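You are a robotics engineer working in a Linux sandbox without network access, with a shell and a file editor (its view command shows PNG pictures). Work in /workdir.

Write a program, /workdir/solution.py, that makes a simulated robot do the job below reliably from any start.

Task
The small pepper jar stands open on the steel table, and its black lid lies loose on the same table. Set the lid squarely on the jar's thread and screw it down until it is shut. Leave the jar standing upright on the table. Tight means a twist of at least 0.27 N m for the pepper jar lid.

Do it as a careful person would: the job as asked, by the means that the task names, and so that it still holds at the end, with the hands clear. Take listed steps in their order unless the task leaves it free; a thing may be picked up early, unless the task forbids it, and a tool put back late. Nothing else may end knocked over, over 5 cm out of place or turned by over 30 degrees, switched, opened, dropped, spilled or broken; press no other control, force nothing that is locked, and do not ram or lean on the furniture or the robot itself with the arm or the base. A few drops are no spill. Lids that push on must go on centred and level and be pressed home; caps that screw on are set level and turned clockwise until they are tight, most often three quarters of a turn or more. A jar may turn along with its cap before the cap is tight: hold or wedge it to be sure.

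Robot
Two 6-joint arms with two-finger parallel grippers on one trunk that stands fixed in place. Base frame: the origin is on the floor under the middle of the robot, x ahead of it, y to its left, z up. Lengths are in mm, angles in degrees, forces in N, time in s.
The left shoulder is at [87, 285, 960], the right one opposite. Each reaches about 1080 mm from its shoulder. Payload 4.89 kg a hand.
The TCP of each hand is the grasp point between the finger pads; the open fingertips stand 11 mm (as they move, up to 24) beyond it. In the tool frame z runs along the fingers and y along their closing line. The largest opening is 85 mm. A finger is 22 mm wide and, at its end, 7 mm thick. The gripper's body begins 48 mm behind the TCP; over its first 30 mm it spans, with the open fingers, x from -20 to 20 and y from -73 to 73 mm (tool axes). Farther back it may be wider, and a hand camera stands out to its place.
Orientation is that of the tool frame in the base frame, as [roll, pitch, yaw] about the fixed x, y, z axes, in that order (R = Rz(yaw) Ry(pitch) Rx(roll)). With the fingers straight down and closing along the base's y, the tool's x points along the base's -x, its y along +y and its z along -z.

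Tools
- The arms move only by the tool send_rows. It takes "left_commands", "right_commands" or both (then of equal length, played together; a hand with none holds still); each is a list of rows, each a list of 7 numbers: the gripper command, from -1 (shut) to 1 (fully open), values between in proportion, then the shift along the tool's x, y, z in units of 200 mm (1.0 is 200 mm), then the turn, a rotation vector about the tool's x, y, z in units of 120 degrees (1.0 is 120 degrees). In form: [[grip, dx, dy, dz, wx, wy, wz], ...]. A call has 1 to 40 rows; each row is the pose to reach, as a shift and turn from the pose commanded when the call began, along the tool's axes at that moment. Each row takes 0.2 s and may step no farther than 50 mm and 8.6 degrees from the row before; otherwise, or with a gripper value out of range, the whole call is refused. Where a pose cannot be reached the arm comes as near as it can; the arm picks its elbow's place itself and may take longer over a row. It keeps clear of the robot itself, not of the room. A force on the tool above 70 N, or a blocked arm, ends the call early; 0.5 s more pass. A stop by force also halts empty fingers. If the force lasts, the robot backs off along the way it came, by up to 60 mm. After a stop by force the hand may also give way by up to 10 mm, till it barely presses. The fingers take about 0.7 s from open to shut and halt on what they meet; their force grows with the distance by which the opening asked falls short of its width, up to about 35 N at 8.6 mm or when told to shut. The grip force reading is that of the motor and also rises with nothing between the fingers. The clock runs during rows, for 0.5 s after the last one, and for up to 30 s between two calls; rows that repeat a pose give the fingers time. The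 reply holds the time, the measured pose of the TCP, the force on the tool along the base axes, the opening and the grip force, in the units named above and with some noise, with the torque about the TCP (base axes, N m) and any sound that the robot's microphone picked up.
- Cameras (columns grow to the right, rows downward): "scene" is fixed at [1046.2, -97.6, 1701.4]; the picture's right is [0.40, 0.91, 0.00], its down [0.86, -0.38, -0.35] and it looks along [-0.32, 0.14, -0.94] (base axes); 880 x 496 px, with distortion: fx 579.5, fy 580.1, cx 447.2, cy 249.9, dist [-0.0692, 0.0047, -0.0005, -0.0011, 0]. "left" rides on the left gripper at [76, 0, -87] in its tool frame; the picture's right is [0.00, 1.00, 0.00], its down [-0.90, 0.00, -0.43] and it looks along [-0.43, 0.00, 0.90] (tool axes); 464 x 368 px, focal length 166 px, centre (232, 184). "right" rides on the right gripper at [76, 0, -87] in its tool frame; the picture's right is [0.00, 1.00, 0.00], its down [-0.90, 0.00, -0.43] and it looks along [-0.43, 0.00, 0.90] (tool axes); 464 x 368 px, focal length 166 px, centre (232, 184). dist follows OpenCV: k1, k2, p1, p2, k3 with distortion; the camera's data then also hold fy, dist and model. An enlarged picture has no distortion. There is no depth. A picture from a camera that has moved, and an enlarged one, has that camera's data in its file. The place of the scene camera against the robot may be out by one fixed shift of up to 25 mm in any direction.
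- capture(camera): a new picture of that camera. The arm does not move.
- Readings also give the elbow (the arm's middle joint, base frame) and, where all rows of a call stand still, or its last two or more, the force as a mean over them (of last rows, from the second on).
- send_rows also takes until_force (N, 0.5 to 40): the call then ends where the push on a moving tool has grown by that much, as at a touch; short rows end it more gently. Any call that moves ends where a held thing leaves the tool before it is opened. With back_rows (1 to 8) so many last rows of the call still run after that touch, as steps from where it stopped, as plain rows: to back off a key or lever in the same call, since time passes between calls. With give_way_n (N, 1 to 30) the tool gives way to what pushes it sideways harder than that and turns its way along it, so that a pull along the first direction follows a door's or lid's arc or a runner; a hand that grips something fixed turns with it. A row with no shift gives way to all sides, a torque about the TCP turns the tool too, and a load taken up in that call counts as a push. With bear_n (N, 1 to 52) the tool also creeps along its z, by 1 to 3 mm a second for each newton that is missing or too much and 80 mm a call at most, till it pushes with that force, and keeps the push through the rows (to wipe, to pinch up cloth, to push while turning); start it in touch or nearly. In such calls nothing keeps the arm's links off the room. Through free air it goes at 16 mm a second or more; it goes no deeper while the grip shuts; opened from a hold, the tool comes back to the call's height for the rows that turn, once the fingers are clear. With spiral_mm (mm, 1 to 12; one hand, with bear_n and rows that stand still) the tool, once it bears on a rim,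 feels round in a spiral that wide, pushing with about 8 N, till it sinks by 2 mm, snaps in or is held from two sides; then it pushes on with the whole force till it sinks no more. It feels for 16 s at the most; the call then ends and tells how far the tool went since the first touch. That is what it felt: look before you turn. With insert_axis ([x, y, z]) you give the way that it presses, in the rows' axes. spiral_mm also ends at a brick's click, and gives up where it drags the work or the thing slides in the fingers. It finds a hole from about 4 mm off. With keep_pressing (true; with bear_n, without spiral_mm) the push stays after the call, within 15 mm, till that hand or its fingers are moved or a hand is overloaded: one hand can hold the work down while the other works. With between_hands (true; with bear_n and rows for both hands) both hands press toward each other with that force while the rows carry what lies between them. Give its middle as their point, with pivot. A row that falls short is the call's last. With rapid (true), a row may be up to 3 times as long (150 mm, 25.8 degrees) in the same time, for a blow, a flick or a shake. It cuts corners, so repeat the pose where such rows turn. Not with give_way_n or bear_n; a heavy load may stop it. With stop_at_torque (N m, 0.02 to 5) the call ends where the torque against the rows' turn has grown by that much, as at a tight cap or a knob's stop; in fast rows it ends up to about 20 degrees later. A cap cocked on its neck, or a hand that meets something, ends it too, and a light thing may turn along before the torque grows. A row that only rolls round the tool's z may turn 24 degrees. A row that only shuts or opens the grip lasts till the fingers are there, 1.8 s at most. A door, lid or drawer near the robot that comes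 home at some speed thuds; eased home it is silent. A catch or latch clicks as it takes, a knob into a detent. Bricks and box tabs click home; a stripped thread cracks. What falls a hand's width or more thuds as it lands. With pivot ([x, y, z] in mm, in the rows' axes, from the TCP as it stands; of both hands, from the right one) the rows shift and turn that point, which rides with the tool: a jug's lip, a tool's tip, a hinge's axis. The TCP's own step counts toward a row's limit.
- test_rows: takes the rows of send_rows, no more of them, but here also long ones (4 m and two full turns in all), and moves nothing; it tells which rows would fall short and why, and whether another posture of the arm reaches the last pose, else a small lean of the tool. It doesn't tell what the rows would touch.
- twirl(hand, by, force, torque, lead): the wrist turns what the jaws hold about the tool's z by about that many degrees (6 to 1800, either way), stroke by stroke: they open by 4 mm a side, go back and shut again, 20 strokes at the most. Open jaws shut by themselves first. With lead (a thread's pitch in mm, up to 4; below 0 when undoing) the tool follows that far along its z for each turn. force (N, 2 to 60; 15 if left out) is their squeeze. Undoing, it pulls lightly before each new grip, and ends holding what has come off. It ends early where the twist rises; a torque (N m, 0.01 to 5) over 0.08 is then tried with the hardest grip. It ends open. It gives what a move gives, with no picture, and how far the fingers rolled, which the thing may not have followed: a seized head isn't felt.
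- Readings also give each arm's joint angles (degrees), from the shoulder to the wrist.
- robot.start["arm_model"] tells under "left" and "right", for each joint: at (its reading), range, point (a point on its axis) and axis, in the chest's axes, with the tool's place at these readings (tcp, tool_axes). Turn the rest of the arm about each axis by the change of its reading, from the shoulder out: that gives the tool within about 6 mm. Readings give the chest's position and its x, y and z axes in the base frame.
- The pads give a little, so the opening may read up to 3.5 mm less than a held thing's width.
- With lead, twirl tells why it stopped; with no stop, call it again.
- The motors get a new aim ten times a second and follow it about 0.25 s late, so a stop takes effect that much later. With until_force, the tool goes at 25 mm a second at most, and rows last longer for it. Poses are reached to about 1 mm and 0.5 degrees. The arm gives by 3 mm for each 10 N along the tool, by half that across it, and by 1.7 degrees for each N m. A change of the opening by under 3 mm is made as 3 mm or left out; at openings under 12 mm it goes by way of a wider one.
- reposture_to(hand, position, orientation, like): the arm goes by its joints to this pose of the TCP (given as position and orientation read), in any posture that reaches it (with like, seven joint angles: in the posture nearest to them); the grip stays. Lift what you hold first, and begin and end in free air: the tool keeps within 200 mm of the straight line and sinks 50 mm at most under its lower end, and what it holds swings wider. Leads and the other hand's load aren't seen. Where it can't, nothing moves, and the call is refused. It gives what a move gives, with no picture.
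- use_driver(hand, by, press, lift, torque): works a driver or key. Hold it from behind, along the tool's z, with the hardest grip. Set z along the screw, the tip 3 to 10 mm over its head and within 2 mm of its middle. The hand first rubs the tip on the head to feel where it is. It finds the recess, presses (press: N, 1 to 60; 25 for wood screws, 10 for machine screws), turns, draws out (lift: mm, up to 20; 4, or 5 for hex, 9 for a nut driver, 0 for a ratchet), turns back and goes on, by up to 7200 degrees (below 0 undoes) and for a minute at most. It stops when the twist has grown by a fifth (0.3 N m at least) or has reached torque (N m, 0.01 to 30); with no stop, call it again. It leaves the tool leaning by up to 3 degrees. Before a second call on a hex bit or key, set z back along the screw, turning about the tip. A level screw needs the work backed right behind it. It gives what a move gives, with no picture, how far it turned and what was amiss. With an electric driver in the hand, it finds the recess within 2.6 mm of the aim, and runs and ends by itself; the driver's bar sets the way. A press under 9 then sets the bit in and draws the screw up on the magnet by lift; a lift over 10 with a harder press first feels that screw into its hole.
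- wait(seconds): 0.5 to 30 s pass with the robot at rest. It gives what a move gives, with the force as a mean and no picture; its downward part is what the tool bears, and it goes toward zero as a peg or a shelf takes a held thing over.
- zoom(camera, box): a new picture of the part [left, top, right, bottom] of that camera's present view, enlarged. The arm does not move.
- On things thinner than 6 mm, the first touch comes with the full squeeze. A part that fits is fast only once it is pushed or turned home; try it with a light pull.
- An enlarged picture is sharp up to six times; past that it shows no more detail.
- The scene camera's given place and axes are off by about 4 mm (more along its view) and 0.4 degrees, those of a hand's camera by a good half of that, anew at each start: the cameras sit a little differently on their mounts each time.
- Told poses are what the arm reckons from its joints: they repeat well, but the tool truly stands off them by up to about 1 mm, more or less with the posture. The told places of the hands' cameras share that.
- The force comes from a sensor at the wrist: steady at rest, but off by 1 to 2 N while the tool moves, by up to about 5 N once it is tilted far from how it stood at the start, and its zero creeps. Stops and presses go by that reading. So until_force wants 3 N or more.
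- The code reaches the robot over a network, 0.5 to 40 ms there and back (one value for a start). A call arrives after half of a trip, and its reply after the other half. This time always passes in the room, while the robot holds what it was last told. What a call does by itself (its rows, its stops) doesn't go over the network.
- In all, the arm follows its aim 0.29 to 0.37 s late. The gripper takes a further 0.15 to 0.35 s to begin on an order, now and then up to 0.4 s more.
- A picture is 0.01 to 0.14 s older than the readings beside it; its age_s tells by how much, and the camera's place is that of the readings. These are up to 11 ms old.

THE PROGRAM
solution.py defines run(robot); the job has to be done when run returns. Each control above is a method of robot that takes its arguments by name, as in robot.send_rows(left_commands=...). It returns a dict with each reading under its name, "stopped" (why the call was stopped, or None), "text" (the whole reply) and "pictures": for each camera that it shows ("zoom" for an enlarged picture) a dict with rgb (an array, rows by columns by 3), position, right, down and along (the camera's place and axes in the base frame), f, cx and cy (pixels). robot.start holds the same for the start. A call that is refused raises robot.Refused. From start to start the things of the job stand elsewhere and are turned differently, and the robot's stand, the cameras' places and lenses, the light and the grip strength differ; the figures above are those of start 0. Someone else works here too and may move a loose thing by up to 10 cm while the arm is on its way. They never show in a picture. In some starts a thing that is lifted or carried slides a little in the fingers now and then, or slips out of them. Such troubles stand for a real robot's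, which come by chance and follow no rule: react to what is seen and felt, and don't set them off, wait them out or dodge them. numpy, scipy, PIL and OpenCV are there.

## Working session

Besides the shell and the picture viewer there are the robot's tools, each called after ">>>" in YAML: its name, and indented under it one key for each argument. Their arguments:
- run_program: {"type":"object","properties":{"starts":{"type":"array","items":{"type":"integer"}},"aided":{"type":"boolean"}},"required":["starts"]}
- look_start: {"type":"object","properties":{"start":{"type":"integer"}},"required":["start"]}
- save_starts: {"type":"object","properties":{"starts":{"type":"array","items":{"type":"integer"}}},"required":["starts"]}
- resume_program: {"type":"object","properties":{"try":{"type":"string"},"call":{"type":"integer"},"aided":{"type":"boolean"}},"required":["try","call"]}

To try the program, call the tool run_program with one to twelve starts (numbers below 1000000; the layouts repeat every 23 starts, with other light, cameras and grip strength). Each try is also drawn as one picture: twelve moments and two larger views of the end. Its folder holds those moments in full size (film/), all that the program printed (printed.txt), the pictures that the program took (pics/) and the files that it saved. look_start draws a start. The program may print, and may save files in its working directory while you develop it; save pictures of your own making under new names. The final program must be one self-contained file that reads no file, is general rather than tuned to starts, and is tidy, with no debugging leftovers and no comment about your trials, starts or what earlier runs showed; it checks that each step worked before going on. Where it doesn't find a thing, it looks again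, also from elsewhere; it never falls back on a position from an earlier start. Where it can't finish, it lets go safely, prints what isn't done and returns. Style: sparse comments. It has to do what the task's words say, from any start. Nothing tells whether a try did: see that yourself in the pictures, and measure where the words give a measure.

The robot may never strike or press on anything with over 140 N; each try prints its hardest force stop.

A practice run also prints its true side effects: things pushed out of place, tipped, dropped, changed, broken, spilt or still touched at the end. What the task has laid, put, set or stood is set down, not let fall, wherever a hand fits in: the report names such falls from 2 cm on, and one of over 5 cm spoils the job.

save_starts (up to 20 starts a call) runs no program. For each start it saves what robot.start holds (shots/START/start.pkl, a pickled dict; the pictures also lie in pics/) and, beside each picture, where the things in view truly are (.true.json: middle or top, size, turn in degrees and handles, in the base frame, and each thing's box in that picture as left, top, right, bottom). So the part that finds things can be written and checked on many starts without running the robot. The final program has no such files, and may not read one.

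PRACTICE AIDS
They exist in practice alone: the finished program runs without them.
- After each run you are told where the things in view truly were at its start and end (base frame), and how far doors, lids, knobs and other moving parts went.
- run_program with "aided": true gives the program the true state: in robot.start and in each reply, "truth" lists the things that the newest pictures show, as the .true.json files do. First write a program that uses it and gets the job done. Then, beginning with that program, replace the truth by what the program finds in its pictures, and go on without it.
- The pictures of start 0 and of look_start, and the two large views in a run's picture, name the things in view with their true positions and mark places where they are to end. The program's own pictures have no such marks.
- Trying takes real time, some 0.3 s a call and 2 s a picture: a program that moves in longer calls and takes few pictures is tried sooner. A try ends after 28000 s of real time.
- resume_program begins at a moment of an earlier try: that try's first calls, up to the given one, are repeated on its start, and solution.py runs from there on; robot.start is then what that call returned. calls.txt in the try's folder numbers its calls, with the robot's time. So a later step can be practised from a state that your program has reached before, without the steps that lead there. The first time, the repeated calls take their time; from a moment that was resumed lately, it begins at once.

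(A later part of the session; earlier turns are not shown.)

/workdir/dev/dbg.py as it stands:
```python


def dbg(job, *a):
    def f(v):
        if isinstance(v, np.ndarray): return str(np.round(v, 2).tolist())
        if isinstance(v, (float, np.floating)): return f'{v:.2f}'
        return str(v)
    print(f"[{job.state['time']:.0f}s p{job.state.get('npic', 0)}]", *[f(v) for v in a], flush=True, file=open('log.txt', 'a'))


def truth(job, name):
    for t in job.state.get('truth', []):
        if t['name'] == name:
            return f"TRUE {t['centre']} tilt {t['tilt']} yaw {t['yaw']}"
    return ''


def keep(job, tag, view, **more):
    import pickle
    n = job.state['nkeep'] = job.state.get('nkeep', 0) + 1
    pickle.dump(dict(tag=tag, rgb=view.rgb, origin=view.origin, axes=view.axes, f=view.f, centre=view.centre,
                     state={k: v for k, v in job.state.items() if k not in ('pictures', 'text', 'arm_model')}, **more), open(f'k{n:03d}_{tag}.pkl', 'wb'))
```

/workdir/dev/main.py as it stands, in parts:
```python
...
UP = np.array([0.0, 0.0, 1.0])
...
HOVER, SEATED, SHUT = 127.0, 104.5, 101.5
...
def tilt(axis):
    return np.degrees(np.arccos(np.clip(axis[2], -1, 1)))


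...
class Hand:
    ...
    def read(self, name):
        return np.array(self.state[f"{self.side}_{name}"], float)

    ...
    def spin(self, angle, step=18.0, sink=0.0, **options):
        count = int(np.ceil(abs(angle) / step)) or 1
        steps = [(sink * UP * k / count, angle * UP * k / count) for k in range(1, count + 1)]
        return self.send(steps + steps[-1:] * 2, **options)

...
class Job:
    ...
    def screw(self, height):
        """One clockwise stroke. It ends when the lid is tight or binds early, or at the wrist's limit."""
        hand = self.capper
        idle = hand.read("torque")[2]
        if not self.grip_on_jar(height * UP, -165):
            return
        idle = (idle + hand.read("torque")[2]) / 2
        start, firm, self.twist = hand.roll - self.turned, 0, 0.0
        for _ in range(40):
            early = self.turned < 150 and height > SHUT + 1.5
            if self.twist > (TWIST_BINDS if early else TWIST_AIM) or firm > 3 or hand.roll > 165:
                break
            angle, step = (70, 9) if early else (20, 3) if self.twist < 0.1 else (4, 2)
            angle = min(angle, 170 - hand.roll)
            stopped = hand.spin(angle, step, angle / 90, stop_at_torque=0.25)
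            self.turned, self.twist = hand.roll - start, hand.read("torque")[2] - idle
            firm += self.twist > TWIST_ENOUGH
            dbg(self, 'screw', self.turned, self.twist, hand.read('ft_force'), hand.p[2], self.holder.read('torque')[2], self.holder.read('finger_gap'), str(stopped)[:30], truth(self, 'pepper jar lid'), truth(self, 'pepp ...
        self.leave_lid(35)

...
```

```bash
cd /workdir && cat dev/build.py && sed -n 1,420p solution.py
```

```text
import sys,re
src=open('/workdir/dev/main.py').read()
if sys.argv[1]=='final':
    src=''.join(l for l in src.splitlines(True) if '#DBG' not in l)
else:
    src+=open('/workdir/dev/dbg.py').read()
    for extra in sys.argv[2:]: src+=open(extra).read()
open('/workdir/solution.py','w').write(src)
compile(src,'solution.py','exec')
"""Screw the black lid onto the pepper jar: one hand holds the jar from the side, the other caps it."""
from contextlib import suppress
from itertools import product

import cv2
import numpy as np
from scipy.ndimage import maximum_filter1d
from scipy.optimize import least_squares
from scipy.spatial.transform import Rotation

UP = np.array([0.0, 0.0, 1.0])
TABLE_Z = 720.0

# Sizes in mm; heights are counted from a thing's foot.
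JAR_WIDTH, JAR_HEIGHT, RING_HEIGHT = 51.0, 113.0, 96.5
LID_WIDTH, LID_HEIGHT = 44.0, 15.0
HOVER, SEATED, SHUT = 127.0, 104.5, 101.5
HOLD_HEIGHT, HOLD_LEAN = 56.0, 86.0
FINGERTIP = 21.5
PINCH = FINGERTIP + 2.0
SLANT = 37

# Twists in N m. Tight is 0.27; the rest is margin for the torque sensor's noise.
TWIST_BINDS, TWIST_ENOUGH, TWIST_AIM = 0.2, 0.35, 0.43


class Trouble(Exception):
    """The job cannot go on."""


class Slipped(Exception):
    """A held thing has left the fingers."""


# ---------------------------------------------------------------- geometry

def norm(v):
    return float(np.linalg.norm(v))


def unit(v):
    return np.asarray(v, float) / norm(v)


def cross(a, b):
    return np.array([a[1] * b[2] - a[2] * b[1], a[2] * b[0] - a[0] * b[2], a[0] * b[1] - a[1] * b[0]])


def flat(v):
    return np.array([v[0], v[1], 0.0])


def on_table(v):
    return flat(v) + TABLE_Z * UP


def turn(axis, degrees):
    return cv2.Rodrigues(unit(axis) * np.radians(degrees))[0]


def rotvec(R):
    return Rotation.from_matrix(R).as_rotvec(degrees=True)


def angle_about(axis, a, b):
    return np.degrees(np.arctan2(axis @ cross(a, b), a @ b - (a @ axis) * (b @ axis)))


def bearing(v):
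    return np.degrees(np.arctan2(v[1], v[0]))


def tilt(axis):
    return np.degrees(np.arccos(np.clip(axis[2], -1, 1)))


def tool_axes(heading, lean, roll=0.0):
    """Fingers leaning from straight down toward a heading; at roll 0 the camera trails them."""
    return turn(UP, heading) @ turn([0, 1, 0], 180.0 - lean) @ turn(UP, roll)


def between(a, b, step, swing):
    """Poses evenly spaced from a (left out) to b."""
    (p0, R0), (p1, R1) = a, b
    w = np.radians(rotvec(R0.T @ R1))
    count = int(max(norm(p1 - p0) / step, np.degrees(norm(w)) / swing)) + 1
    return [(p0 + (p1 - p0) * k / count, R0 @ cv2.Rodrigues(w * k / count)[0]) for k in range(1, count + 1)]


def beads(a, b, radius):
    """Spheres (x, y, z, radius) that fill a rod."""
    count = int(norm(b - a) / (0.7 * radius)) + 2
    return np.column_stack([np.linspace(a, b, count), np.full(count, radius)])


def separation(spheres, others):
    if not len(spheres) or not len(others):
        return np.inf
    distance = np.linalg.norm(spheres[:, None, :3] - others[None, :, :3], axis=2)
    return float((distance - spheres[:, None, 3] - others[None, :, 3]).min())


def grid(low, high, step):
    x, y = np.meshgrid(np.arange(low[0], high[0] + 1e-6, step), np.arange(low[1], high[1] + 1e-6, step))
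    return np.stack([x, y, np.full_like(x, TABLE_Z)], -1).reshape(-1, 3)


def jar_spheres(foot):
    return beads(foot + 20 * UP, foot + 92 * UP, 28)


def lid_spheres(foot):
    rim = [foot + turn(UP, a) @ [15, 0, 7] for a in range(0, 360, 45)]
    return np.array([[*p, 9] for p in rim + [foot + 7 * UP]])


def bottle_spheres(foot):
    return np.vstack([beads(foot + 20 * UP, foot + 200 * UP, 63), beads(foot + 230 * UP, foot + 255 * UP, 54),
                      beads(foot + 290 * UP, foot + 320 * UP, 34)])


class Kinematics:
    """Closed-form kinematics of one arm, set up from the robot's own model."""

    JOINTS = [0, 1, 3, 4, 5, 6]

    def __init__(self, start, side):
        model, chest = start["arm_model"][side], np.array(start["chest position"])
        self.q0 = np.array(model["at"])[self.JOINTS]
        self.limits = np.array(model["range"])[self.JOINTS]
        self.axes = np.array([unit(model["axis"][j]) for j in self.JOINTS])
        self.R0 = Rotation.from_matrix(np.array(model["tool_axes"]).T).as_matrix()
        points, n = np.array(model["point"])[self.JOINTS] + chest, self.axes[1]
        self.base = points[0]
        self.link = (points[5] - points[4]) @ self.axes[4]
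        wrist = points[4] + self.link * self.axes[4]
        self.tool_length = norm(model["tcp"] + chest - wrist)
        self.offset = (wrist - self.base) @ n
        self.upper, self.fore = [v - n * (v @ n) for v in (points[2] - points[1], points[3] - points[2])]
        self.wrist_sense = np.sign(self.axes[4] @ cross(n, self.R0[:, 2]) * self.q0[4])
        self.roll_sense = np.sign(self.axes[5] @ self.R0[:, 2])

    def solve(self, p, R, flipped):
        """Joint angles and link spheres for a tool pose with the elbow up, or None out of reach."""
        z = R[:, 2]
        wrist = p - self.tool_length * z
        out = flat(wrist - self.base)
        if norm(out) < 1.6 * abs(self.offset):
            return None
        u = turn(UP, -np.degrees(np.arcsin(self.offset / norm(out)))) @ unit(out)
        n = cross(UP, u)
        if norm(cross(n, z)) < 0.3:
            return None
        a5 = unit(cross(n, z)) * self.wrist_sense * (-1 if flipped else 1)
        knuckle = wrist - self.link * a5
        x, h = (knuckle - self.base) @ u, knuckle[2] - self.base[2]
        span, l1, l2 = np.hypot(x, h), norm(self.upper), norm(self.fore)
        if span >= l1 + l2:
            return None
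        rise = np.arctan2(h, x) + np.arccos(np.clip((span ** 2 + l1 ** 2 - l2 ** 2) / (2 * span * l1), -1, 1))
        upper = l1 * (u * np.cos(rise) + UP * np.sin(rise))
        fore = x * u + h * UP - upper
        pairs = [(self.axes[1], n), (self.upper, upper), (self.fore, fore), (self.axes[4], a5),
                 (self.R0[:, 2], z), (self.R0[:, 0], R[:, 0])]
        q, M = self.q0.copy(), np.eye(3)
        for j, (was, now) in enumerate(pairs):
            change = angle_about(self.axes[j], was, M.T @ now)
            q[j] += change
            M = M @ turn(self.axes[j], change)
        middle = self.limits.mean(1)
        q = middle + (q - middle + 180) % 360 - 180
        inward, elbow = n * np.sign(self.offset), self.base + upper
        links = [beads(self.base + 138 * inward, elbow + 138 * inward, 62), beads(elbow, elbow + fore, 48),
                 beads(elbow + fore - 25 * inward, knuckle, 46),
                 beads(knuckle - 25 * np.sign(self.link) * a5, wrist, 44), beads(wrist - 25 * z, p - 90 * z, 40)]
        return q, np.vstack(links)


# ---------------------------------------------------------------- vision

class View:
    """One undistorted picture with its camera."""

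    def __init__(self, picture):
        self.origin = np.array(picture["position"], float)
        self.axes = np.array([picture[k] for k in ("right", "down", "along")], float)
        self.f = float(picture["f"])
        self.centre = np.array([picture["cx"], picture["cy"]], float) - 0.5
        self.shade = np.log(picture["rgb"].astype(np.float32).mean(2) + 12)
        self.smooth = cv2.GaussianBlur(self.shade, (0, 0), 1.2)
        self.slopes = {}

    def project(self, points):
        local = (points - self.origin) @ self.axes.T
        return local[..., :2] / np.maximum(local[..., 2:], 1.0) * self.f + self.centre, local[..., 2]

    def scale(self, point):
        return self.f / max(float(self.project(point)[1]), 1.0)

    def slope(self, blur, floor=0.08):
        """Brightness gradient, softly normalised so that all edges above the floor count alike."""
        if blur not in self.slopes:
            smooth = cv2.GaussianBlur(self.shade, (0, 0), blur)
            g = np.dstack([cv2.Sobel(smooth, cv2.CV_32F, dx, 1 - dx) for dx in (1, 0)]) * (blur * 2.5 / 8)
            self.slopes[blur] = g / np.sqrt((g ** 2).sum(2, keepdims=True) + floor ** 2)
        return self.slopes[blur]

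    def covered(self, spheres):
        mask = np.zeros(self.shade.shape, np.uint8)
        circle = np.array([[np.cos(a), np.sin(a)] for a in np.linspace(0, 2 * np.pi, 12, endpoint=False)])
        for *centre, radius in spheres:
            ray = centre - self.origin
            if ray @ self.axes[2] > radius:
                across = unit(cross(ray, self.axes[0]))
                rim = self.project(centre + radius * circle @ [across, unit(cross(ray, across))])[0]
                cv2.fillConvexPoly(mask, np.clip(rim, -5000, 5000).astype(np.int32), 1)
        return mask > 0


def sample(image, uv):
    points = uv.reshape(-1, 2).astype(np.float32)
    padded = np.resize(points, (-(-len(points) // 1024), 1024, 2))
    values = cv2.remap(image, padded, None, cv2.INTER_LINEAR, borderValue=(np.nan,) * 4)
    return values.reshape(-1, *image.shape[2:])[:len(points)].reshape(*uv.shape[:-1], *image.shape[2:])


def stitch(left, right):
    a, b = left["rgb"].astype(np.float32), right["rgb"].astype(np.float32)
    seam_a, seam_b = a[:, -1].mean(1), b[:, 0].mean(1)
    usable = (seam_a < 235) & (seam_b < 235)
    gain = np.median((seam_a[usable] + 1) / (seam_b[usable] + 1)) if usable.any() else 1.0
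    return dict(left, rgb=np.minimum(np.hstack([a, b * gain]), 250 * min(gain, 1)))


# An outline has one row per sample: radius, height, bearing from the camera's side, flank (+-1, or 0 on
# a circle), sense of travel, half thickness of a rounded edge, and whether the inside must be the darker.

def arc(radius, height, start, end, count, tube=0.0, dark=1):
    return [(radius, height, np.radians(a), 0, np.sign(end - start), tube, dark)
            for a in np.linspace(start, end, count)]


def flanks(radius, low, high, count, dark=1):
    return [(radius, h, 0, side, 1, 0, dark) for side in (1, -1) for h in np.linspace(low, high, count)]


PEPPER = flanks(23.2, 14, 56, 8) + arc(23.2, 61.5, 110, 250, 6)
JAR = np.array(PEPPER + arc(20.5, RING_HEIGHT, 0, 324, 10, 1.6) + arc(20.5, RING_HEIGHT, 324, 0, 10, 1.6))
RING_FRONT = np.array(arc(21.7, RING_HEIGHT, -85, 85, 50, 0.6))
JAR_CLOSE = np.vstack([PEPPER, RING_FRONT[::2]])
NECK = np.array(arc(21.7, RING_HEIGHT, 0, 355, 72, 0.6, 0) + arc(19.3, JAR_HEIGHT - 1, 0, 350, 36, 0, 0))
LID = np.array(arc(22, 14.5, 95, 265, 14) + flanks(22, 3, 12, 3) + arc(22, 0, -70, 70, 5))
LID_HELD = np.array(arc(21, 14, 80, 280, 44, 1, 0) + arc(22, 0, -75, 75, 30, 0, 0))
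LID_CLOSE = np.vstack([LID_HELD, arc(21.5, 14.7, -70, 70, 20, 0, 0)])
LID_FLOOR = np.array(arc(20, 2, 235, 125, 24))
BOTTLE = np.array(flanks(58, 30, 165, 12, 0) + arc(52, 3, -70, 70, 8, 0, 0))


def outline(view, shape, foot, axis=UP, least=0.0):
    """Pixels on the outline of a round thing at foot, and their normals toward the outside."""
    radius, height, angle, flank, sense, tube, _ = shape.T
    toward = view.origin - foot
    toward = toward - (toward @ axis)[..., None] * axis
    distance = np.linalg.norm(toward, axis=-1, keepdims=True) + 1e-6
    e = (toward / distance)[..., None, :]
    t = np.cross(axis, e)
    angle = angle + flank * np.arccos(np.minimum(radius / distance, 1))
    cos, sin = np.cos(angle)[..., None], np.sin(angle)[..., None]
    points = foot[..., None, :] + radius[:, None] * (cos * e + sin * t) + height[:, None] * axis
    tangent = np.where(flank[:, None] == 0, cos * t - sin * e, flank[:, None] * axis) * sense[:, None]
    uv, depth = view.project(points)
    step = view.project(points + 0.5 * tangent)[0] - uv
    normal = np.stack([-step[..., 1], step[..., 0]], -1) / (np.linalg.norm(step, axis=-1, keepdims=True) + 1e-9)
    width = np.where(tube > 0, np.maximum(tube * view.f / np.maximum(depth, 1), least), 0)
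    return uv + normal * width[..., None], normal


def match(views, shape, feet, blur, hidden=(), axis=UP):
    """How well the visible edges follow the outline at each foot: 0 for not at all, 1 for fully."""
    total, seen = np.zeros(len(feet)), np.zeros(len(feet))
    for view in views:
        slope = np.where(view.covered(hidden)[..., None], np.float32(np.nan), view.slope(blur))
        for part in np.array_split(np.arange(len(feet)), 1 + len(feet) // 2000):
            uv, normal = outline(view, shape, feet[part], axis, 1.2 * blur)
            g = sample(slope, uv)
            across = (g * normal).sum(-1)
            agree = np.where(shape[:, 6] > 0, across, 2 * across ** 2 - (g ** 2).sum(-1))
            total[part] += np.nansum(agree, -1)
            seen[part] += np.isfinite(agree).sum(-1)
    return total / np.maximum(seen, 0.7 * len(shape) * len(views))


def fit(view, shape, foot, axis, tilts):
    """Pull the outline onto the nearest edges. Gives the foot, the axis and the share of samples that fit."""
    scale = view.scale(foot + shape[:, 1].mean() * axis)
    tilts = np.reshape(tilts, (-1, 3))

    def pose(x):
        return foot + x[:3], unit(axis + x[3:] @ tilts / 22)

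    def misses(x):
        return ((outline(view, shape, *pose(x))[0] - target) * normal).sum(1)

    x = np.zeros(3 + len(tilts))
    for span in (1.4, 0.9, 0.6, 0.5):
        pixels = max(span * scale, 2.0)
        uv, normal = outline(view, shape, *pose(x))
        offsets = np.arange(-pixels - 0.5, pixels + 0.51, 0.25)
        profile = sample(view.smooth, uv[:, None] + offsets[:, None] * normal[:, None])
        profile = np.nan_to_num(np.gradient(profile, axis=1)) * 12
        profile = np.where(shape[:, 6:] > 0, profile, np.abs(profile))
        best = (profile * np.exp(-0.5 * (offsets / pixels) ** 2)).argmax(1)
        weight = np.clip(profile[np.arange(len(best)), best] / 0.15, 0, 1)
        target = uv + offsets[best, None] * normal
        x = least_squares(lambda x: np.append(weight * misses(x), 0.02 * x), x, loss="cauchy", f_scale=pixels / 4).x
    return *pose(x), float(np.mean((np.abs(misses(x)) < max(0.25 * scale, 1.0)) & (weight > 0.3)))


def locate(view, shape, guess, radius, rise, axis=UP, tilts=()):
    """The best fit of an outline within radius beside a guess and within rise above or below it."""
    scale = view.scale(guess + shape[:, 1].mean() * axis)
    blur = round(max(1.3, 0.7 * scale), 1)
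    across, up = [np.arange(-span, span + 0.01, 1.3 * blur / scale) for span in (radius, rise)]
    feet = guess + np.stack(np.meshgrid(across, across, up), -1).reshape(-1, 3)
    scores = match([view], shape[::2], feet, blur, axis=axis)
    fits = []
    for _ in range(6):
        peak = feet[scores.argmax()]
        fits.append(fit(view, shape, peak, axis, tilts))
        scores[np.linalg.norm(feet - peak, axis=1) < 3] = -1
    return max(fits, key=lambda found: found[2] + match([view], shape, found[0][None], 1.5, axis=found[1])[0])


def table_edge(views, things, outward):
    """The long straight edge beyond the things in about this direction: (normal, offset, score)."""
    middle, best = np.mean(things, 0), (None, None, 0.0)
    for heading in np.arange(outward - 15, outward + 15.1, 0.5):
        n = turn(UP, heading)[:, 0]
        t = cross(UP, n)
        depths = max((p - middle) @ n for p in things) + np.arange(10, 600, 2.0)
        points = middle + depths[:, None, None] * n + np.linspace(-220, 220, 45)[:, None] * t
        score = 0
        for view in views:
            uv = view.project(points)[0]
            step = view.project(points + t)[0] - uv
            g = np.nan_to_num(sample(view.slope(1.3), uv))
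            along = (g * step).sum(-1) / (np.linalg.norm(step, axis=-1) + 1e-9)
            score = score + maximum_filter1d(((g ** 2).sum(-1) - 2 * along ** 2).mean(1), 5) / len(views)
        if score.max() > best[2]:
            best = n, middle @ n + depths[score.argmax()], float(score.max())
    return best


# ---------------------------------------------------------------- one arm

class Hand:
    def __init__(self, robot, state, side):
        self.robot, self.state, self.side = robot, state, side
        self.sign = 1 if side == "left" else -1
        self.kin = Kinematics(robot.start, side)
        self.opening, self.load = 85.0, None
        self.bias = np.zeros(3)
        picture = robot.start["pictures"][side]
        self.lens = picture["f"], np.array([picture["cx"], picture["cy"]]), np.array(picture["rgb"].shape[1::-1])
        self.mount = self.R.T @ (picture["position"] - self.p)
        self.gaze = np.array([picture[k] for k in ("right", "down", "along")]) @ self.R

    def read(self, name):
        return np.array(self.state[f"{self.side}_{name}"], float)

    @property
    def p(self):
        return self.read("position")

    @property
    def R(self):
        return Rotation.from_euler("xyz", self.read("orientation"), degrees=True).as_matrix()

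    @property
    def q(self):
        return self.read("joint angles")[Kinematics.JOINTS]

    @property
    def flipped(self):
        return self.q[4] < 0

    @property
    def roll(self):
        """The last joint, counted clockwise as seen along the fingers."""
        return self.q[5] * self.kin.roll_sense

    def spans(self, width):
        return -4.5 < self.read("finger_gap") - width < 6

    def call(self, name, **arguments):
        reply = getattr(self.robot, name)(**arguments)
        self.state.update(reply)
        return reply

    def send(self, steps, **options):
        """Play (shift, turn) steps given in mm and degrees along the tool's axes; gives why it stopped."""
        grip = self.opening / 42.5 - 1
        rows = [[float(v) for v in (grip, *(shift / 200), *(w / 120))] for shift, w in steps]
        stopped = self.call("send_rows", **{self.side + "_commands": rows}, **options)["stopped"]
        if self.load and not self.spans(self.load):
            self.load = None
            raise Slipped()
        return stopped

    def move(self, p, R=None, step=30.0, **options):
        R = self.R if R is None else R
        while True:
            p0, R0 = self.p, self.R
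            poses = between((p0, R0), (p, R), step, 7.0)
            part = poses[:38 if norm(rotvec(R0.T @ R)) < 150 else 18]
            steps = [(R0.T @ (q - p0), rotvec(R0.T @ Q)) for q, Q in part]
            stopped = self.send(steps + steps[-1:] * 2, **options)
            if stopped or len(part) == len(poses) or norm(self.p - part[-1][0]) > 10:
                return stopped
```

```bash
cd /workdir && sed -n 420,770p solution.py
```

```text
    def settle(self, p, R):
        for _ in range(4):
            if norm(self.p - p) < 0.6 and norm(rotvec(self.R.T @ R)) < 0.6:
                break
            self.move(p, R, 10.0)

    def spin(self, angle, step=18.0, sink=0.0, **options):
        count = int(np.ceil(abs(angle) / step)) or 1
        steps = [(sink * UP * k / count, angle * UP * k / count) for k in range(1, count + 1)]
        return self.send(steps + steps[-1:] * 2, **options)

    def spin_to(self, roll):
        for _ in range(3):
            if abs(roll - self.roll) > 3:
                self.spin(np.clip(roll - self.roll, -170, 170))

    def rest(self, rows=3, **options):
        return self.send([(np.zeros(3), np.zeros(3))] * rows, **options)

    def jaws(self, opening):
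        self.opening, self.load = opening, None
        self.rest()

    def grip(self, width):
        self.jaws(0)
        self.load = width if self.spans(width) else None
        return self.load is not None

    def upright(self):
        return tool_axes(bearing(-self.R[:, 0]), 0)

    def hold_heading(self, foot):
        return bearing(foot - self.kin.base) + 20 * self.sign

    def zoom(self, box):
        picture = dict(self.call("zoom", camera=self.side, box=[int(v) for v in box])["pictures"]["zoom"])
        picture["position"] = self.p + self.R @ (self.mount + self.bias)
        return picture

    def look(self, point, span):
        """An enlarged view of about span mm around a point."""
        f, centre, size = self.lens
        local = self.gaze @ (self.R.T @ (point - self.p) - self.mount)
        depth = max(local[2], 30.0)
        half = size / 2 * np.clip(span * f / depth / size[1], 1 / 6, 1)
        middle = np.clip(local[:2] / depth * f + centre, half, size - half)
        return View(self.zoom(np.round([*(middle - half), *(middle + half)])))

    def panorama(self):
        """The part of the picture that lies beyond the fingers, at twice the size."""
        width, height = self.lens[2]
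        top = height // 15
        return View(stitch(*[self.zoom([x, top, x + width // 2, top + height // 2]) for x in (0, width // 2)]))

    def gripper(self, p, R):
        gap = max(self.opening, self.read("finger_gap")) / 2
        parts = [np.array([[82, 0, -100, 30]]), beads(np.array([0, -gap - 6, -62]), np.array([0, gap + 6, -62]), 26)]
        for side in (1, -1):
            parts.append(beads(np.array([0, side * (gap + 14), -36]), np.array([0, side * (gap + 4), 6]), 14))
        local = np.vstack(parts)
        return np.column_stack([p + local[:, :3] @ R.T, local[:, 3]])

    def spheres(self):
        solved = self.kin.solve(self.p, self.R, self.flipped)
        return np.vstack([self.gripper(self.p, self.R)] + ([solved[1]] if solved else []))

    def clearance(self, poses, obstacles, flipped=None, bend=12.0):
        """Least room around the arm along these poses; -inf if its joints cannot follow them."""
        room, last = np.inf, None
        for p, R in poses:
            solved = self.kin.solve(p, R, self.flipped if flipped is None else flipped)
            if solved is None:
                return -np.inf
            q, links = solved
            inside = (q > self.kin.limits[:, 0] + 2).all() and (q < self.kin.limits[:, 1] - 2).all()
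            if not inside or q[2] < bend or (last is not None and np.abs(q - last).max() > 90):
                return -np.inf
            if (links[:, 2] - links[:, 3]).min() < TABLE_Z + 10 or (p - self.kin.tool_length * R[:, 2])[0] < 230:
                return -np.inf
            room, last = min(room, separation(np.vstack([links, self.gripper(p, R)]), obstacles)), q
        return room


def path(waypoints, step=30.0):
    poses = [waypoints[0]]
    for a, b in zip(waypoints, waypoints[1:]):
        poses += between(a, b, step, 15.0)
    return poses


def hold_pose(foot, heading, back=0.0, up=0.0):
    R = tool_axes(heading, HOLD_LEAN, 180)
    return foot + (HOLD_HEIGHT + up) * UP - (back + 5) * unit(flat(R[:, 2])), R


def pinch_pose(foot, heading, lean, up=0.0):
    R, slant = tool_axes(heading, lean), np.sin(np.radians(lean))
    tip = foot + turn(UP, heading) @ [8 * slant, 0, PINCH - FINGERTIP + 11 * abs(slant) + up]
    return tip - FINGERTIP * R[:, 2], R


def on_edge(pose, foot, degrees):
    """A pinch on the lid at foot, once the lid is tipped onto its edge about the closing line."""
    p, R = pose
    T = turn(R[:, 1], degrees)
    return foot + LID_WIDTH / 2 * UP + T @ (p - foot - LID_HEIGHT / 2 * UP), T @ R


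def raised(pose, up):
    return pose[0] + up * UP, pose[1]


# ---------------------------------------------------------------- the job

class Job:
    # Places to survey the table from, for the hand on the left; the other hand's are mirrored.
    LOOKOUTS = [((520, 190, 1170), -5), ((450, 330, 1140), -20), ((540, 60, 1110), 0), ((600, 260, 1230), -15)]

    def __init__(self, robot):
        self.state = dict(robot.start)
        self.holder, self.capper = Hand(robot, self.state, "left"), Hand(robot, self.state, "right")
        self.jar = self.lid = None
        self.bottles, self.edges = [], []
        self.turned = self.twist = 0.0
        self.inverted, self.misses = False, 0

    def other(self, hand):
        return self.capper if hand is self.holder else self.holder

    def obstacles(self, hand=None, jar=True, lid=True):
        parts = [np.zeros((0, 4))] + [bottle_spheres(b) for b in self.bottles]
        if hand is not None:
            parts.append(self.other(hand).spheres())
        if jar and self.jar is not None:
            parts.append(jar_spheres(self.jar))
        if lid and self.lid is not None and not self.capper.load:
            parts.append(lid_spheres(self.lid))
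        return np.vstack(parts)

    def margin(self, points):
        return np.min([offset - points @ normal for normal, offset in self.edges], axis=0)

    def travel(self, hand, p, R):
        """Go to a pose through free air by the first route with room to spare."""
        here, goal = (hand.p, hand.R), (p, R)
        obstacles = self.obstacles(hand)
        wanted = min(25.0, *(hand.clearance([pose], obstacles, bend=0) - 2 for pose in (here, goal)))
        top = max(here[0][2], p[2])
        routes = [[goal]]
        for z in (top, top + 70, top + 160):
            routes.append([(flat(here[0]) + z * UP, here[1]), (flat(p) + z * UP, R), goal])
        for z in (top + 70, max(top, 1120.0)):
            home = np.array([520.0, 190.0 * hand.sign, z])
            routes += [[(home, R), goal], [(here[0] - 70 * here[1][:, 2], here[1]), (home, R), goal]]
        best, best_room = None, 0.0
        for route in routes:
            room = hand.clearance(path([here] + route)[1:], obstacles, bend=6)
            if room > best_room:
                best, best_room = route, room
            if best_room >= max(wanted, 1.0):
                break
        if best is None:
            raise Trouble(f"the {hand.side} hand has no clear way")
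        for pose in best:
            if norm(pose[0] - hand.p) > 1 or pose is goal:
                hand.move(*pose)
            if norm(hand.p - pose[0]) > 12:
                raise Trouble(f"the {hand.side} hand was stopped on its way")

    def reposture(self, hand, flipped):
        """High up and near the body, turn the wrist over: flipped for level holds with the camera on top."""
        if hand.flipped == flipped:
            return
        p = np.array([520.0, 190.0 * hand.sign, 1170.0])
        axes = {True: tool_axes(0, HOLD_LEAN, 180), False: tool_axes(0, 35)}
        self.travel(hand, p, axes[not flipped])
        like = np.insert(hand.kin.solve(p, axes[flipped], flipped)[0], 2, 0.0)
        angles = Rotation.from_matrix(axes[flipped]).as_euler("xyz", degrees=True)
        hand.call("reposture_to", hand=hand.side, position=p.tolist(), orientation=angles.tolist(), like=like.tolist())
        if hand.flipped != flipped:
            raise Trouble(f"the {hand.side} wrist did not turn over")

    # -------- finding things

    def lookout(self, hand, index):
        (x, y, z), heading = self.LOOKOUTS[index]
        if abs(hand.roll) > 100:
            hand.spin_to(0)
        self.travel(hand, np.array([x, y * hand.sign, z], float), tool_axes(heading * hand.sign, 35))

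    def survey(self):
        """Find the things on the table with both hands' cameras, from more and more places if need be."""
        hands, views = [self.holder, self.capper], []
        for hand in hands[::-1]:
            self.reposture(hand, False)
        for left, right in ((0, 0), (1, 2), (2, 1), (3, 3)):
            for hand in hands if left < 2 else hands[::-1]:
                self.lookout(hand, left if hand.sign > 0 else right)
            views += [hand.panorama() for hand in hands]
            if left > 0 and self.find_things(views):
                return
        missing = "jar" if self.jar is None else "lid" if self.lid is None else "table's edge"
        raise Trouble(f"the {missing} was not found")

    def find_things(self, views):
        feet = grid((500, -500), (1350, 850), 5.0)
        if self.edges:
            feet = feet[self.margin(feet) > 0]
        scores = match(views, JAR, feet, 1.3)
        self.jar = feet[scores.argmax()] if scores.max() > 0.38 else None
        if self.jar is None:
            return False
        scores = match(views, LID, feet, 1.3, beads(self.jar + 5 * UP, self.jar + 58 * UP, 27))
        scores[np.linalg.norm(feet - self.jar, axis=1) < 40] = 0
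        self.lid = feet[scores.argmax()] if scores.max() > 0.5 else None
        if self.lid is None:
            return False
        if not self.edges:
            edges = [table_edge(views, [self.jar, self.lid], outward) for outward in (180, 90 * self.capper.sign)]
            if edges[0][2] < 0.5 or edges[1][2] < 0.3:
                return False
            self.edges = [edge[:2] for edge in edges]
            self.find_bottles(views, feet[self.margin(feet) > 30])
        return True

    def find_bottles(self, views, feet):
        scores = match(views, BOTTLE, feet, 1.5)
        for thing in (self.jar, self.lid):
            scores[np.linalg.norm(feet - thing, axis=1) < 75] = 0
        while scores.max() > 0.35:
            self.bottles.append(feet[scores.argmax()])
            scores[np.linalg.norm(feet - self.bottles[-1], axis=1) < 110] = 0

    def search_near(self, hand, shape, guess, least):
        """One wide picture from where the hand is, for a thing that has left its place."""
        view = hand.look(guess, 1e4)
        feet = grid(guess - 150, guess + 150, 2.5)
        hidden = [hand.gripper(hand.p, hand.R), self.other(hand).spheres()]
        if shape is LID:
            hidden.append(jar_spheres(self.jar))
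        scores = match([view], shape, feet, 1.5, np.vstack(hidden)) * (self.margin(feet) > 5)
        return feet[scores.argmax()] if scores.max() > least else None

    def see_jar(self, hand):
        view = hand.look(self.jar + 62 * UP, 150)
        foot, _, share = locate(view, JAR_CLOSE, self.jar, 16, 9)
        return on_table(foot) if share > 0.65 else None

    def see_lid(self, hand):
        view = hand.look(self.lid + 8 * UP, 85)
        foot, _, share = locate(view, LID_CLOSE, self.lid, 16, 6)
        hollow = match([view], LID_FLOOR, foot - np.arange(8)[:, None] * UP, 1.5).max()
        self.inverted = share > 0.55 and hollow > 0.3
        return on_table(foot) if share > 0.55 else None

    # -------- the jar

    def spots(self, near, jar):
        """Places well inside the table where the capping hand can work upright, the nearest first."""
        spots = grid((550, -300), (1000, 300), 20.0)
        spots = np.vstack([near, spots[np.argsort(np.linalg.norm(spots - near, axis=1))]])
        spots = spots[self.margin(spots) > (60 if jar else 45)]
        for spot in spots:
            pose = spot + (JAR_HEIGHT + 45 if jar else 80) * UP, tool_axes(bearing(spot - self.capper.kin.base), 0)
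            crowded = any(norm(spot - bottle) < 220 for bottle in self.bottles)
            if not crowded and self.capper.clearance([pose], [], False, bend=28) > 0:
                yield spot

    def work_spots(self, apart):
        """Places for the jar this far from the lid, where the holding arm does not stand over the lid."""
        column = beads(self.lid, self.lid + 250 * UP, apart - 70)
        for spot in self.spots(self.jar, True):
            pose = hold_pose(spot, self.holder.hold_heading(spot))
            if spot[1] >= -20 and norm(spot - self.lid) > apart and self.holder.clearance([pose], column, True) > 0:
                yield spot

    def plan_hold(self, hand):
        """A heading to take the jar with, and the way to carry it to where both hands can work on it."""
        loose = self.obstacles(jar=False)
        tall = self.obstacles(jar=False, lid=False)
        radial = bearing(self.jar - hand.kin.base)
        options = []
        for heading in radial + hand.sign * np.arange(-25, 66, 5):
            approach = path([hold_pose(self.jar, heading, *step) for step in ((170, 70), (105, 0), (0, 0))], 40)
            room = hand.clearance(approach, tall, True, bend=9)
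            if room > 4 and hand.clearance(approach, loose, True, bend=9) > 0:
                stretched = hand.clearance(approach[-1:], [], True, bend=20) < 0
                options.append((min(room, 60) - 15 * stretched - 0.2 * abs(heading - radial), heading))
        for apart in (170, 125, 90):
            for (_, heading), spot in product(sorted(options, reverse=True)[:6], self.work_spots(apart)):
                last = hand.hold_heading(spot)
                side = cross(UP, unit(spot - self.jar + [1e-6, 0, 0]))
                for detour in (0, 70, -70):
                    legs = [(self.jar, heading), ((self.jar + spot) / 2 + detour * side, (heading + last) / 2),
                            (spot, last)]
                    track = np.vstack([beads(a[0], b[0], 27) for a, b in zip(legs, legs[1:])])
                    if self.margin(legs[1][0]) < min(40, self.margin(self.jar)):
                        continue
                    if separation(track, loose) < min(15, separation(track[:1], loose) - 1):
                        continue
                    poses = path([hold_pose(*leg) for leg in legs], 40)
                    wanted = min(30, hand.clearance(poses[:1], tall, True, bend=9) - 3)
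                    if hand.clearance(poses, tall, True, bend=9) > wanted:
                        return legs
        return None

    def take_jar(self, hand, heading):
        """Close in on the jar, looking at each step; False if it is not where it was."""
        for back, up in ((170, 70), (105, 0), (55, 0), (0, 0)):
            if up:
                self.travel(hand, *hold_pose(self.jar, heading, back, up))
            else:
                hand.move(*hold_pose(self.jar, heading, back, up), step=18)
            seen = self.see_jar(hand)
            if seen is None or norm(seen - self.jar) > (14 if up else 7):
                hand.move(*hold_pose(self.jar, heading, 170, 70 * (back > 100)), step=18)
                self.jar = seen if seen is not None else self.search_near(hand, JAR, self.jar, 0.45)
                return False
            self.jar = seen
        return self.grip_jar(hand, heading)

    def grip_jar(self, hand, heading):
        hand.settle(*hold_pose(self.jar, heading))
        held = hand.grip(JAR_WIDTH)
        if not held:
            self.leave_jar(hand)
        return held

    def leave_jar(self, hand):
        hand.jaws(85)
        hand.move(hand.p - 110 * unit(flat(hand.R[:, 2])), step=15)

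    def put_jar(self, hand):
        self.jar = on_table(hand.p + 5 * unit(flat(hand.R[:, 2])))
        if hand.load:
            hand.move(*hold_pose(self.jar, bearing(hand.R[:, 2]), up=-4), step=1.5, until_force=3.5)
        hand.jaws(72)

    def carry_jar(self, hand, legs):
        """Carry the jar just above the table, set it down, and let it stand before gripping it anew."""
        with suppress(Slipped):
            hand.move(*hold_pose(self.jar, legs[0][1], up=6), step=3)
            for foot, heading in legs[1:]:
                if hand.move(*hold_pose(foot, heading, up=6), step=12):
                    break
        self.put_jar(hand)
        seen = self.see_jar(hand)
        self.jar = self.jar if seen is None else seen
        if seen is None or norm(seen - legs[-1][0]) > 12 or hand is not self.holder:
            self.leave_jar(hand)
```

```bash
cd /workdir && sed -n 770,1100p solution.py
```

```text
            self.leave_jar(hand)
            return False
        return self.grip_jar(hand, bearing(hand.R[:, 2]))

    def secure_jar(self):
        for _ in range(8):
            if self.jar is None or self.lid is None:
                self.survey()
            for hand in (self.holder, self.capper):
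                legs = self.plan_hold(hand)
                if legs:
                    break
            else:
                raise Trouble("the jar cannot be reached safely")
            self.reposture(self.other(hand), False)
            self.lookout(self.other(hand), 0)
            self.reposture(hand, True)
            if self.take_jar(hand, legs[0][1]) and self.carry_jar(hand, legs):
                return
        raise Trouble("the jar could not be held")

    def find_neck(self):
        """Look down on the neck ring at two rolls, which tells the jar's axis and the camera's own offset."""
        hand = self.capper
        hand.jaws(62)
        if abs(hand.roll) > 100:
            hand.spin_to(0)
        R = tool_axes(bearing(self.jar - hand.kin.base), 0)
        self.travel(hand, self.jar + (JAR_HEIGHT + 90) * UP, R)
        hand.move(self.jar + (JAR_HEIGHT + 40) * UP, R, 12)
        for rolls in ((-80, 90), (130, -40), (-130, 40)):
            feet, equations, shares = [], [], []
            for roll in rolls:
                hand.spin_to(roll)
                view = hand.look(self.jar + RING_HEIGHT * UP, 70)
                foot, _, share = locate(view, NECK, self.jar, 12, 9)
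                feet.append(foot)
                equations.append(np.hstack([np.eye(2), -hand.R[:2, :2]]))
                shares.append(share)
            x = np.linalg.solve(np.vstack(equations), np.array(feet)[:, :2].ravel())
            offset = np.append(x[2:], np.mean(feet, 0)[2] - TABLE_Z)
            if min(shares) > 0.55 and abs(feet[0][2] - feet[1][2]) < 3 and norm(offset) < 14:
                self.jar, hand.bias = on_table(x), hand.bias + offset
                return
        raise Trouble("the jar's neck was not seen")

    # -------- the lid

    def plan_pinch(self):
        """The most upright way to take the lid where it lies: (heading, lean)."""
        hand = self.capper
        obstacles = self.obstacles(hand, lid=False)
        radial = bearing(self.lid - hand.kin.base)
        for wanted, bend in ((25, 22), (15, 12), (4, 8)):
            for lean in (SLANT,) if self.inverted else (0, 10, 17, 24, 31, SLANT, 44):
                for change in sorted(range(-90, 91, 15), key=abs):
                    poses = [pinch_pose(self.lid, radial + change, lean, up) for up in (0, 50, 130)]
                    if hand.clearance(poses, obstacles, bend=bend) > wanted:
                        return radial + change, lean
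        return None

    def pinch_lid(self, heading, lean):
        """Come down on the lid, looking at each step; False if it is not where it was."""
        hand = self.capper
        for up in (130, 45):
            if up > 100:
                self.travel(hand, *pinch_pose(self.lid, heading, lean, up))
            else:
                hand.move(*pinch_pose(self.lid, heading, lean, up), step=20)
            seen = self.see_lid(hand)
            if seen is None or norm(seen - self.lid) > 14 or self.inverted and lean != SLANT:
                hand.move(*pinch_pose(self.lid, heading, lean, 130))
                self.lid = seen if seen is not None else self.search_near(hand, LID, self.lid, 0.55)
                return False
            self.lid = seen
        hand.move(*pinch_pose(self.lid, heading, lean, 22), step=12)
        hand.move(*pinch_pose(self.lid, heading, lean), step=4, until_force=5)
        held = hand.p[2] < pinch_pose(self.lid, heading, lean, 4)[0][2] and hand.grip(LID_WIDTH)
        if not held:
            self.leave_lid()
        return held

    def leave_lid(self, rise=60):
        self.capper.jaws(62)
        self.capper.move(self.capper.p + rise * UP, step=15)

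    def put_lid(self, pose):
        hand = self.capper
        hand.move(*raised(pose, 10), step=15)
        hand.move(*raised(pose, -4), step=1.5, until_force=4)
        self.leave_lid()

    def put_lid_back(self):
        hand = self.capper
        self.travel(hand, self.lid + max(hand.p[2] - TABLE_Z, 40) * UP, hand.upright())
        self.put_lid(pinch_pose(self.lid, bearing(-hand.R[:, 0]), 0))

    def bring_lid_nearer(self, heading, lean):
        hand = self.capper
        obstacles = self.obstacles(hand, lid=False)
        for spot in self.spots(self.lid, False):
            radial = bearing(spot - hand.kin.base)
            if hand.clearance([pinch_pose(spot, radial, 0, up) for up in (0, 50, 130)], obstacles, bend=26) < 35:
                continue
            poses = path([pinch_pose(foot, heading, lean, 10) for foot in (self.lid, spot)])
            if hand.clearance(poses, obstacles, bend=6) > min(20, hand.clearance(poses[:1], obstacles, bend=6) - 2):
                hand.move(*poses[0], step=4)
                self.lid = spot
                return self.put_lid(pinch_pose(spot, heading, lean))
        raise Trouble("there is no free place to take the lid from above")

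    def turn_lid_over(self, heading):
        """Stand the lid on its edge, take it from the other side, and lay it down open side under."""
        hand = self.capper
        obstacles = self.obstacles(hand)
        for spot, change in product(self.spots(self.lid, False), (0, 30, -30, 60, -60)):
            first, last = [pinch_pose(spot, heading + change, lean) for lean in (SLANT, SLANT - 90)]
            stood, taken = on_edge(first, spot, 90), on_edge(last, spot, -90)
            there = [raised(pose, 15) for pose in ((hand.p, hand.R), first, stood)]
            onward = [stood, raised(stood, 60), raised(taken, 60), taken, last, raised(last, 60)]
            if hand.clearance(path(onward), obstacles) > 20 and hand.clearance(path(there), obstacles, bend=6) > 3:
                break
        else:
            raise Trouble("the lid lies upside down, and there is no room to turn it over")
        for pose in there:
            hand.move(*pose, step=10)
        self.lid, self.inverted = spot, False
        self.put_lid(stood)
        hand.move(*raised(taken, 60))
        hand.move(*taken, step=5, until_force=5)
        if not hand.grip(LID_WIDTH):
            return self.leave_lid()
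        hand.move(*raised(taken, 15), step=5)
        hand.move(*raised(last, 25))
        self.put_lid(last)

    def fetch_lid(self):
        """End with the lid held from straight above; False if it is out of sight or reach."""
        hand = self.capper
        for _ in range(6):
            hand.jaws(66)
            plan = None if self.lid is None else self.plan_pinch()
            if plan is None:
                break
            heading, lean = plan
            if not self.pinch_lid(heading, lean):
                continue
            if self.inverted:
                self.turn_lid_over(heading)
            elif lean:
                self.bring_lid_nearer(heading, lean)
            else:
                return True
        self.lid, self.misses = None, self.misses + 1
        if self.misses > 3:
            raise Trouble("the lid could not be picked up")
        return False

    def lid_in_hand(self):
        """The held lid's foot along the tool's axes, or None if it has tipped or slid too far."""
        hand = self.capper
        p, R = hand.p, hand.R
        view = hand.look(p + 15 * R[:, 2], 78)
        foot, _, share = locate(view, LID_HELD, p + PINCH * R[:, 2], 10, 12, -R[:, 2])
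        foot = R.T @ (foot - p)
        return foot if share > 0.65 and abs(foot[0]) < 7 and foot[2] > 16 else None

    def lid_on_jar(self):
        """Seen from the holding hand: the lid's foot, counted from the jar's, and its tilt; None on a bare jar."""
        view = self.holder.look(self.jar + 108 * UP, 70)
        jar = locate(view, RING_FRONT, self.jar, 12, 9)[0]
        mouth, shoulder = [np.nanmedian(sample(view.smooth, outline(view, np.array(arc(22, h, -50, 50, 30)), jar)[0]))
                           for h in (JAR_HEIGHT + 1, RING_HEIGHT - 10)]
        if mouth > shoulder - 0.15:
            return None
        foot, axis, share = locate(view, LID_CLOSE, jar + 108 * UP, 8, 9, UP, np.eye(3)[:2])
        return (foot - jar, tilt(axis)) if share > 0.68 else (SHUT * UP, 90.0)

    def carry_lid(self):
        """Bring the lid low over the table up to the jar, then over its neck."""
        hand = self.capper
        R = hand.upright()
        hand.move(hand.p + 15 * UP, R, 5)
        away = flat(hand.p - self.jar)
        beside = hand.p - away + 115 * unit(away + [1e-6, 0, 0])
        if norm(away) > 130 and hand.clearance(path([(hand.p, R), (beside, R)]), self.obstacles(hand)) > 15:
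            hand.move(beside, R, 20)
        hand.move(flat(hand.p) + (TABLE_Z + HOVER + PINCH) * UP, R, 20)
        self.travel(hand, self.jar + (HOVER + PINCH) * UP, R)

    def lower_lid(self, base, R):
        """Lower the lid until it bears, feeling for the neck if it rests on the rim. True once it has sunk."""
        hand = self.capper
        hand.settle(base + (JAR_HEIGHT + 5) * UP, R)
        for feel in (False, False, True):
            if feel:
                hand.rest(4, bear_n=7, spiral_mm=4)
            else:
                hand.move(base + (SEATED - 4) * UP, R, 1.5, until_force=3.5)
            if (hand.p - base)[2] < SEATED + 2:
                return True
        return False

    def seat_lid(self):
        """Set the held lid level on the thread; if that fails, put it back to be picked up anew."""
        hand = self.capper
        self.turned = self.twist = 0.0
        for _ in range(2):
            foot, R = self.lid_in_hand(), hand.upright()
            if foot is None:
                break
            base = self.jar - R @ foot
            if self.lower_lid(base, R):
                return self.leave_lid(35)
            hand.move(base + HOVER * UP, R, 10)
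        self.put_lid_back()

    def grip_on_jar(self, foot, roll):
        hand = self.capper
        hand.jaws(62)
        if norm(flat(hand.p - self.jar)) > 20:
            self.travel(hand, self.jar + (HOVER + PINCH + 30) * UP, tool_axes(bearing(self.jar - hand.kin.base), 0))
        hand.spin_to(roll)
        R, p = hand.upright(), self.jar + foot + PINCH * UP
        hand.move(p + 20 * UP, R, 12)
        if not hand.move(p, R, 5, until_force=5):
            hand.settle(p, R)
        if norm(hand.p - p) < 4 and hand.grip(LID_WIDTH):
            return True
        self.leave_lid(35)
        return False

    def screw(self, height):
        """One clockwise stroke. It ends when the lid is tight or binds early, or at the wrist's limit."""
        hand = self.capper
        idle = hand.read("torque")[2]
        if not self.grip_on_jar(height * UP, -165):
            return
        idle = (idle + hand.read("torque")[2]) / 2
        start, firm, self.twist = hand.roll - self.turned, 0, 0.0
        for _ in range(40):
            early = self.turned < 150 and height > SHUT + 1.5
            if self.twist > (TWIST_BINDS if early else TWIST_AIM) or firm > 3 or hand.roll > 165:
                break
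            angle, step = (70, 9) if early else (20, 3) if self.twist < 0.1 else (4, 2)
            angle = min(angle, 170 - hand.roll)
            stopped = hand.spin(angle, step, angle / 90, stop_at_torque=0.25)
            self.turned, self.twist = hand.roll - start, hand.read("torque")[2] - idle
            firm += self.twist > TWIST_ENOUGH
        self.leave_lid(35)

    def take_off(self, foot):
        """Undo a lid that does not sit square and put it back on the table."""
        hand = self.capper
        angle = min(self.turned + 30, 320) if self.turned else 0
        if not self.grip_on_jar(foot, angle / 2):
            return
        for part in range(int(np.ceil(angle / 110))):
            hand.spin(-min(angle - 110 * part, 110), 9, -1)
        if hand.move(hand.p + (HOVER - foot[2]) * UP, step=3, until_force=6):
            self.turned = 180.0
            self.leave_lid(35)
        else:
            self.turned = self.twist = 0.0
            self.put_lid_back()

    def cap(self):
        """Take the next step that the state of the jar calls for. True once it is shut and tight."""
        seen = self.lid_on_jar()
        if seen is None:
            if self.fetch_lid():
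                self.carry_lid()
                self.seat_lid()
            else:
                self.leave_jar(self.holder)
            return False
        foot, askew = seen
        square = askew < 3.5 and foot[2] < SEATED + 2.5
        shut = square and foot[2] < SHUT + 1.5
        if shut and self.twist > TWIST_ENOUGH:
            return True
        if shut or square and self.twist < TWIST_BINDS:
            self.screw(foot[2])
        else:
            self.take_off(foot)
        return False

    def work(self):
        for _ in range(14):
            try:
                if not self.holder.load:
                    self.secure_jar()
                    self.find_neck()
                if self.cap():
                    break
            except Slipped:
                if norm(flat(self.capper.p - self.jar)) > 100:
                    self.lid = on_table(self.capper.p)
                self.leave_lid()
        else:
            raise Trouble("the lid would not go on tight")
        self.capper.move(self.capper.p + 90 * UP)
        self.leave_jar(self.holder)
        if self.see_jar(self.holder) is None and self.search_near(self.holder, JAR, self.jar, 0.45) is None:
            raise Trouble("the lid is tight, but the jar was not seen standing upright")

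    def let_go(self):
        """Set down whatever is still held, and back away from it."""
        for hand in (self.capper, self.holder):
            if hand.load == LID_WIDTH:
                hand.load = None
                hand.move(on_table(hand.p), step=5, until_force=4)
                self.leave_lid(90)
            elif hand.load == JAR_WIDTH:
                self.put_jar(hand)
                self.leave_jar(hand)


def run(robot):
    job = Job(robot)
    try:
        job.work()
    except (Trouble, robot.Refused) as trouble:
        print(f"Not done: shutting the pepper jar and leaving it upright; {trouble}.")
        with suppress(Slipped, robot.Refused):
            job.let_go()
```

```bash
cd /workdir && cp dev/main.py dev/main_v7.py && python3 - <<'E'
s=open('dev/main.py').read()
a="            stopped = hand.spin(angle, step, angle / 90, stop_at_torque=0.25)\n"
assert s.count(a)==1
s=s.replace(a,"            hand.spin(angle, step, angle / 90, stop_at_torque=0.25)\n")
assert s.count("str(stopped)[:30], ")==1
s=s.replace("str(stopped)[:30], ","")
a="        return (foot - jar, tilt(axis)) if share > 0.68 else (SHUT * UP, 90.0)\n"
assert s.count(a)==1
s=s.replace(a,"        # Something dark that does not fit a lid's outline counts as a lid that sits askew.\n"+a)
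open('dev/main.py','w').write(s)
E
python3 dev/build.py final && wc -l solution.py && (python3 -m pyflakes solution.py 2>&1 | head); grep -nE "dbg|truth|open\(|#DBG|keep\(" solution.py; awk 'length>120' solution.py; md5sum solution.py; cp solution.py dev/final_1.py
```

```text
1096 solution.py
python3.13: No module named pyflakes
967d9eae1871f1e2b144efec850f2428  solution.py
```

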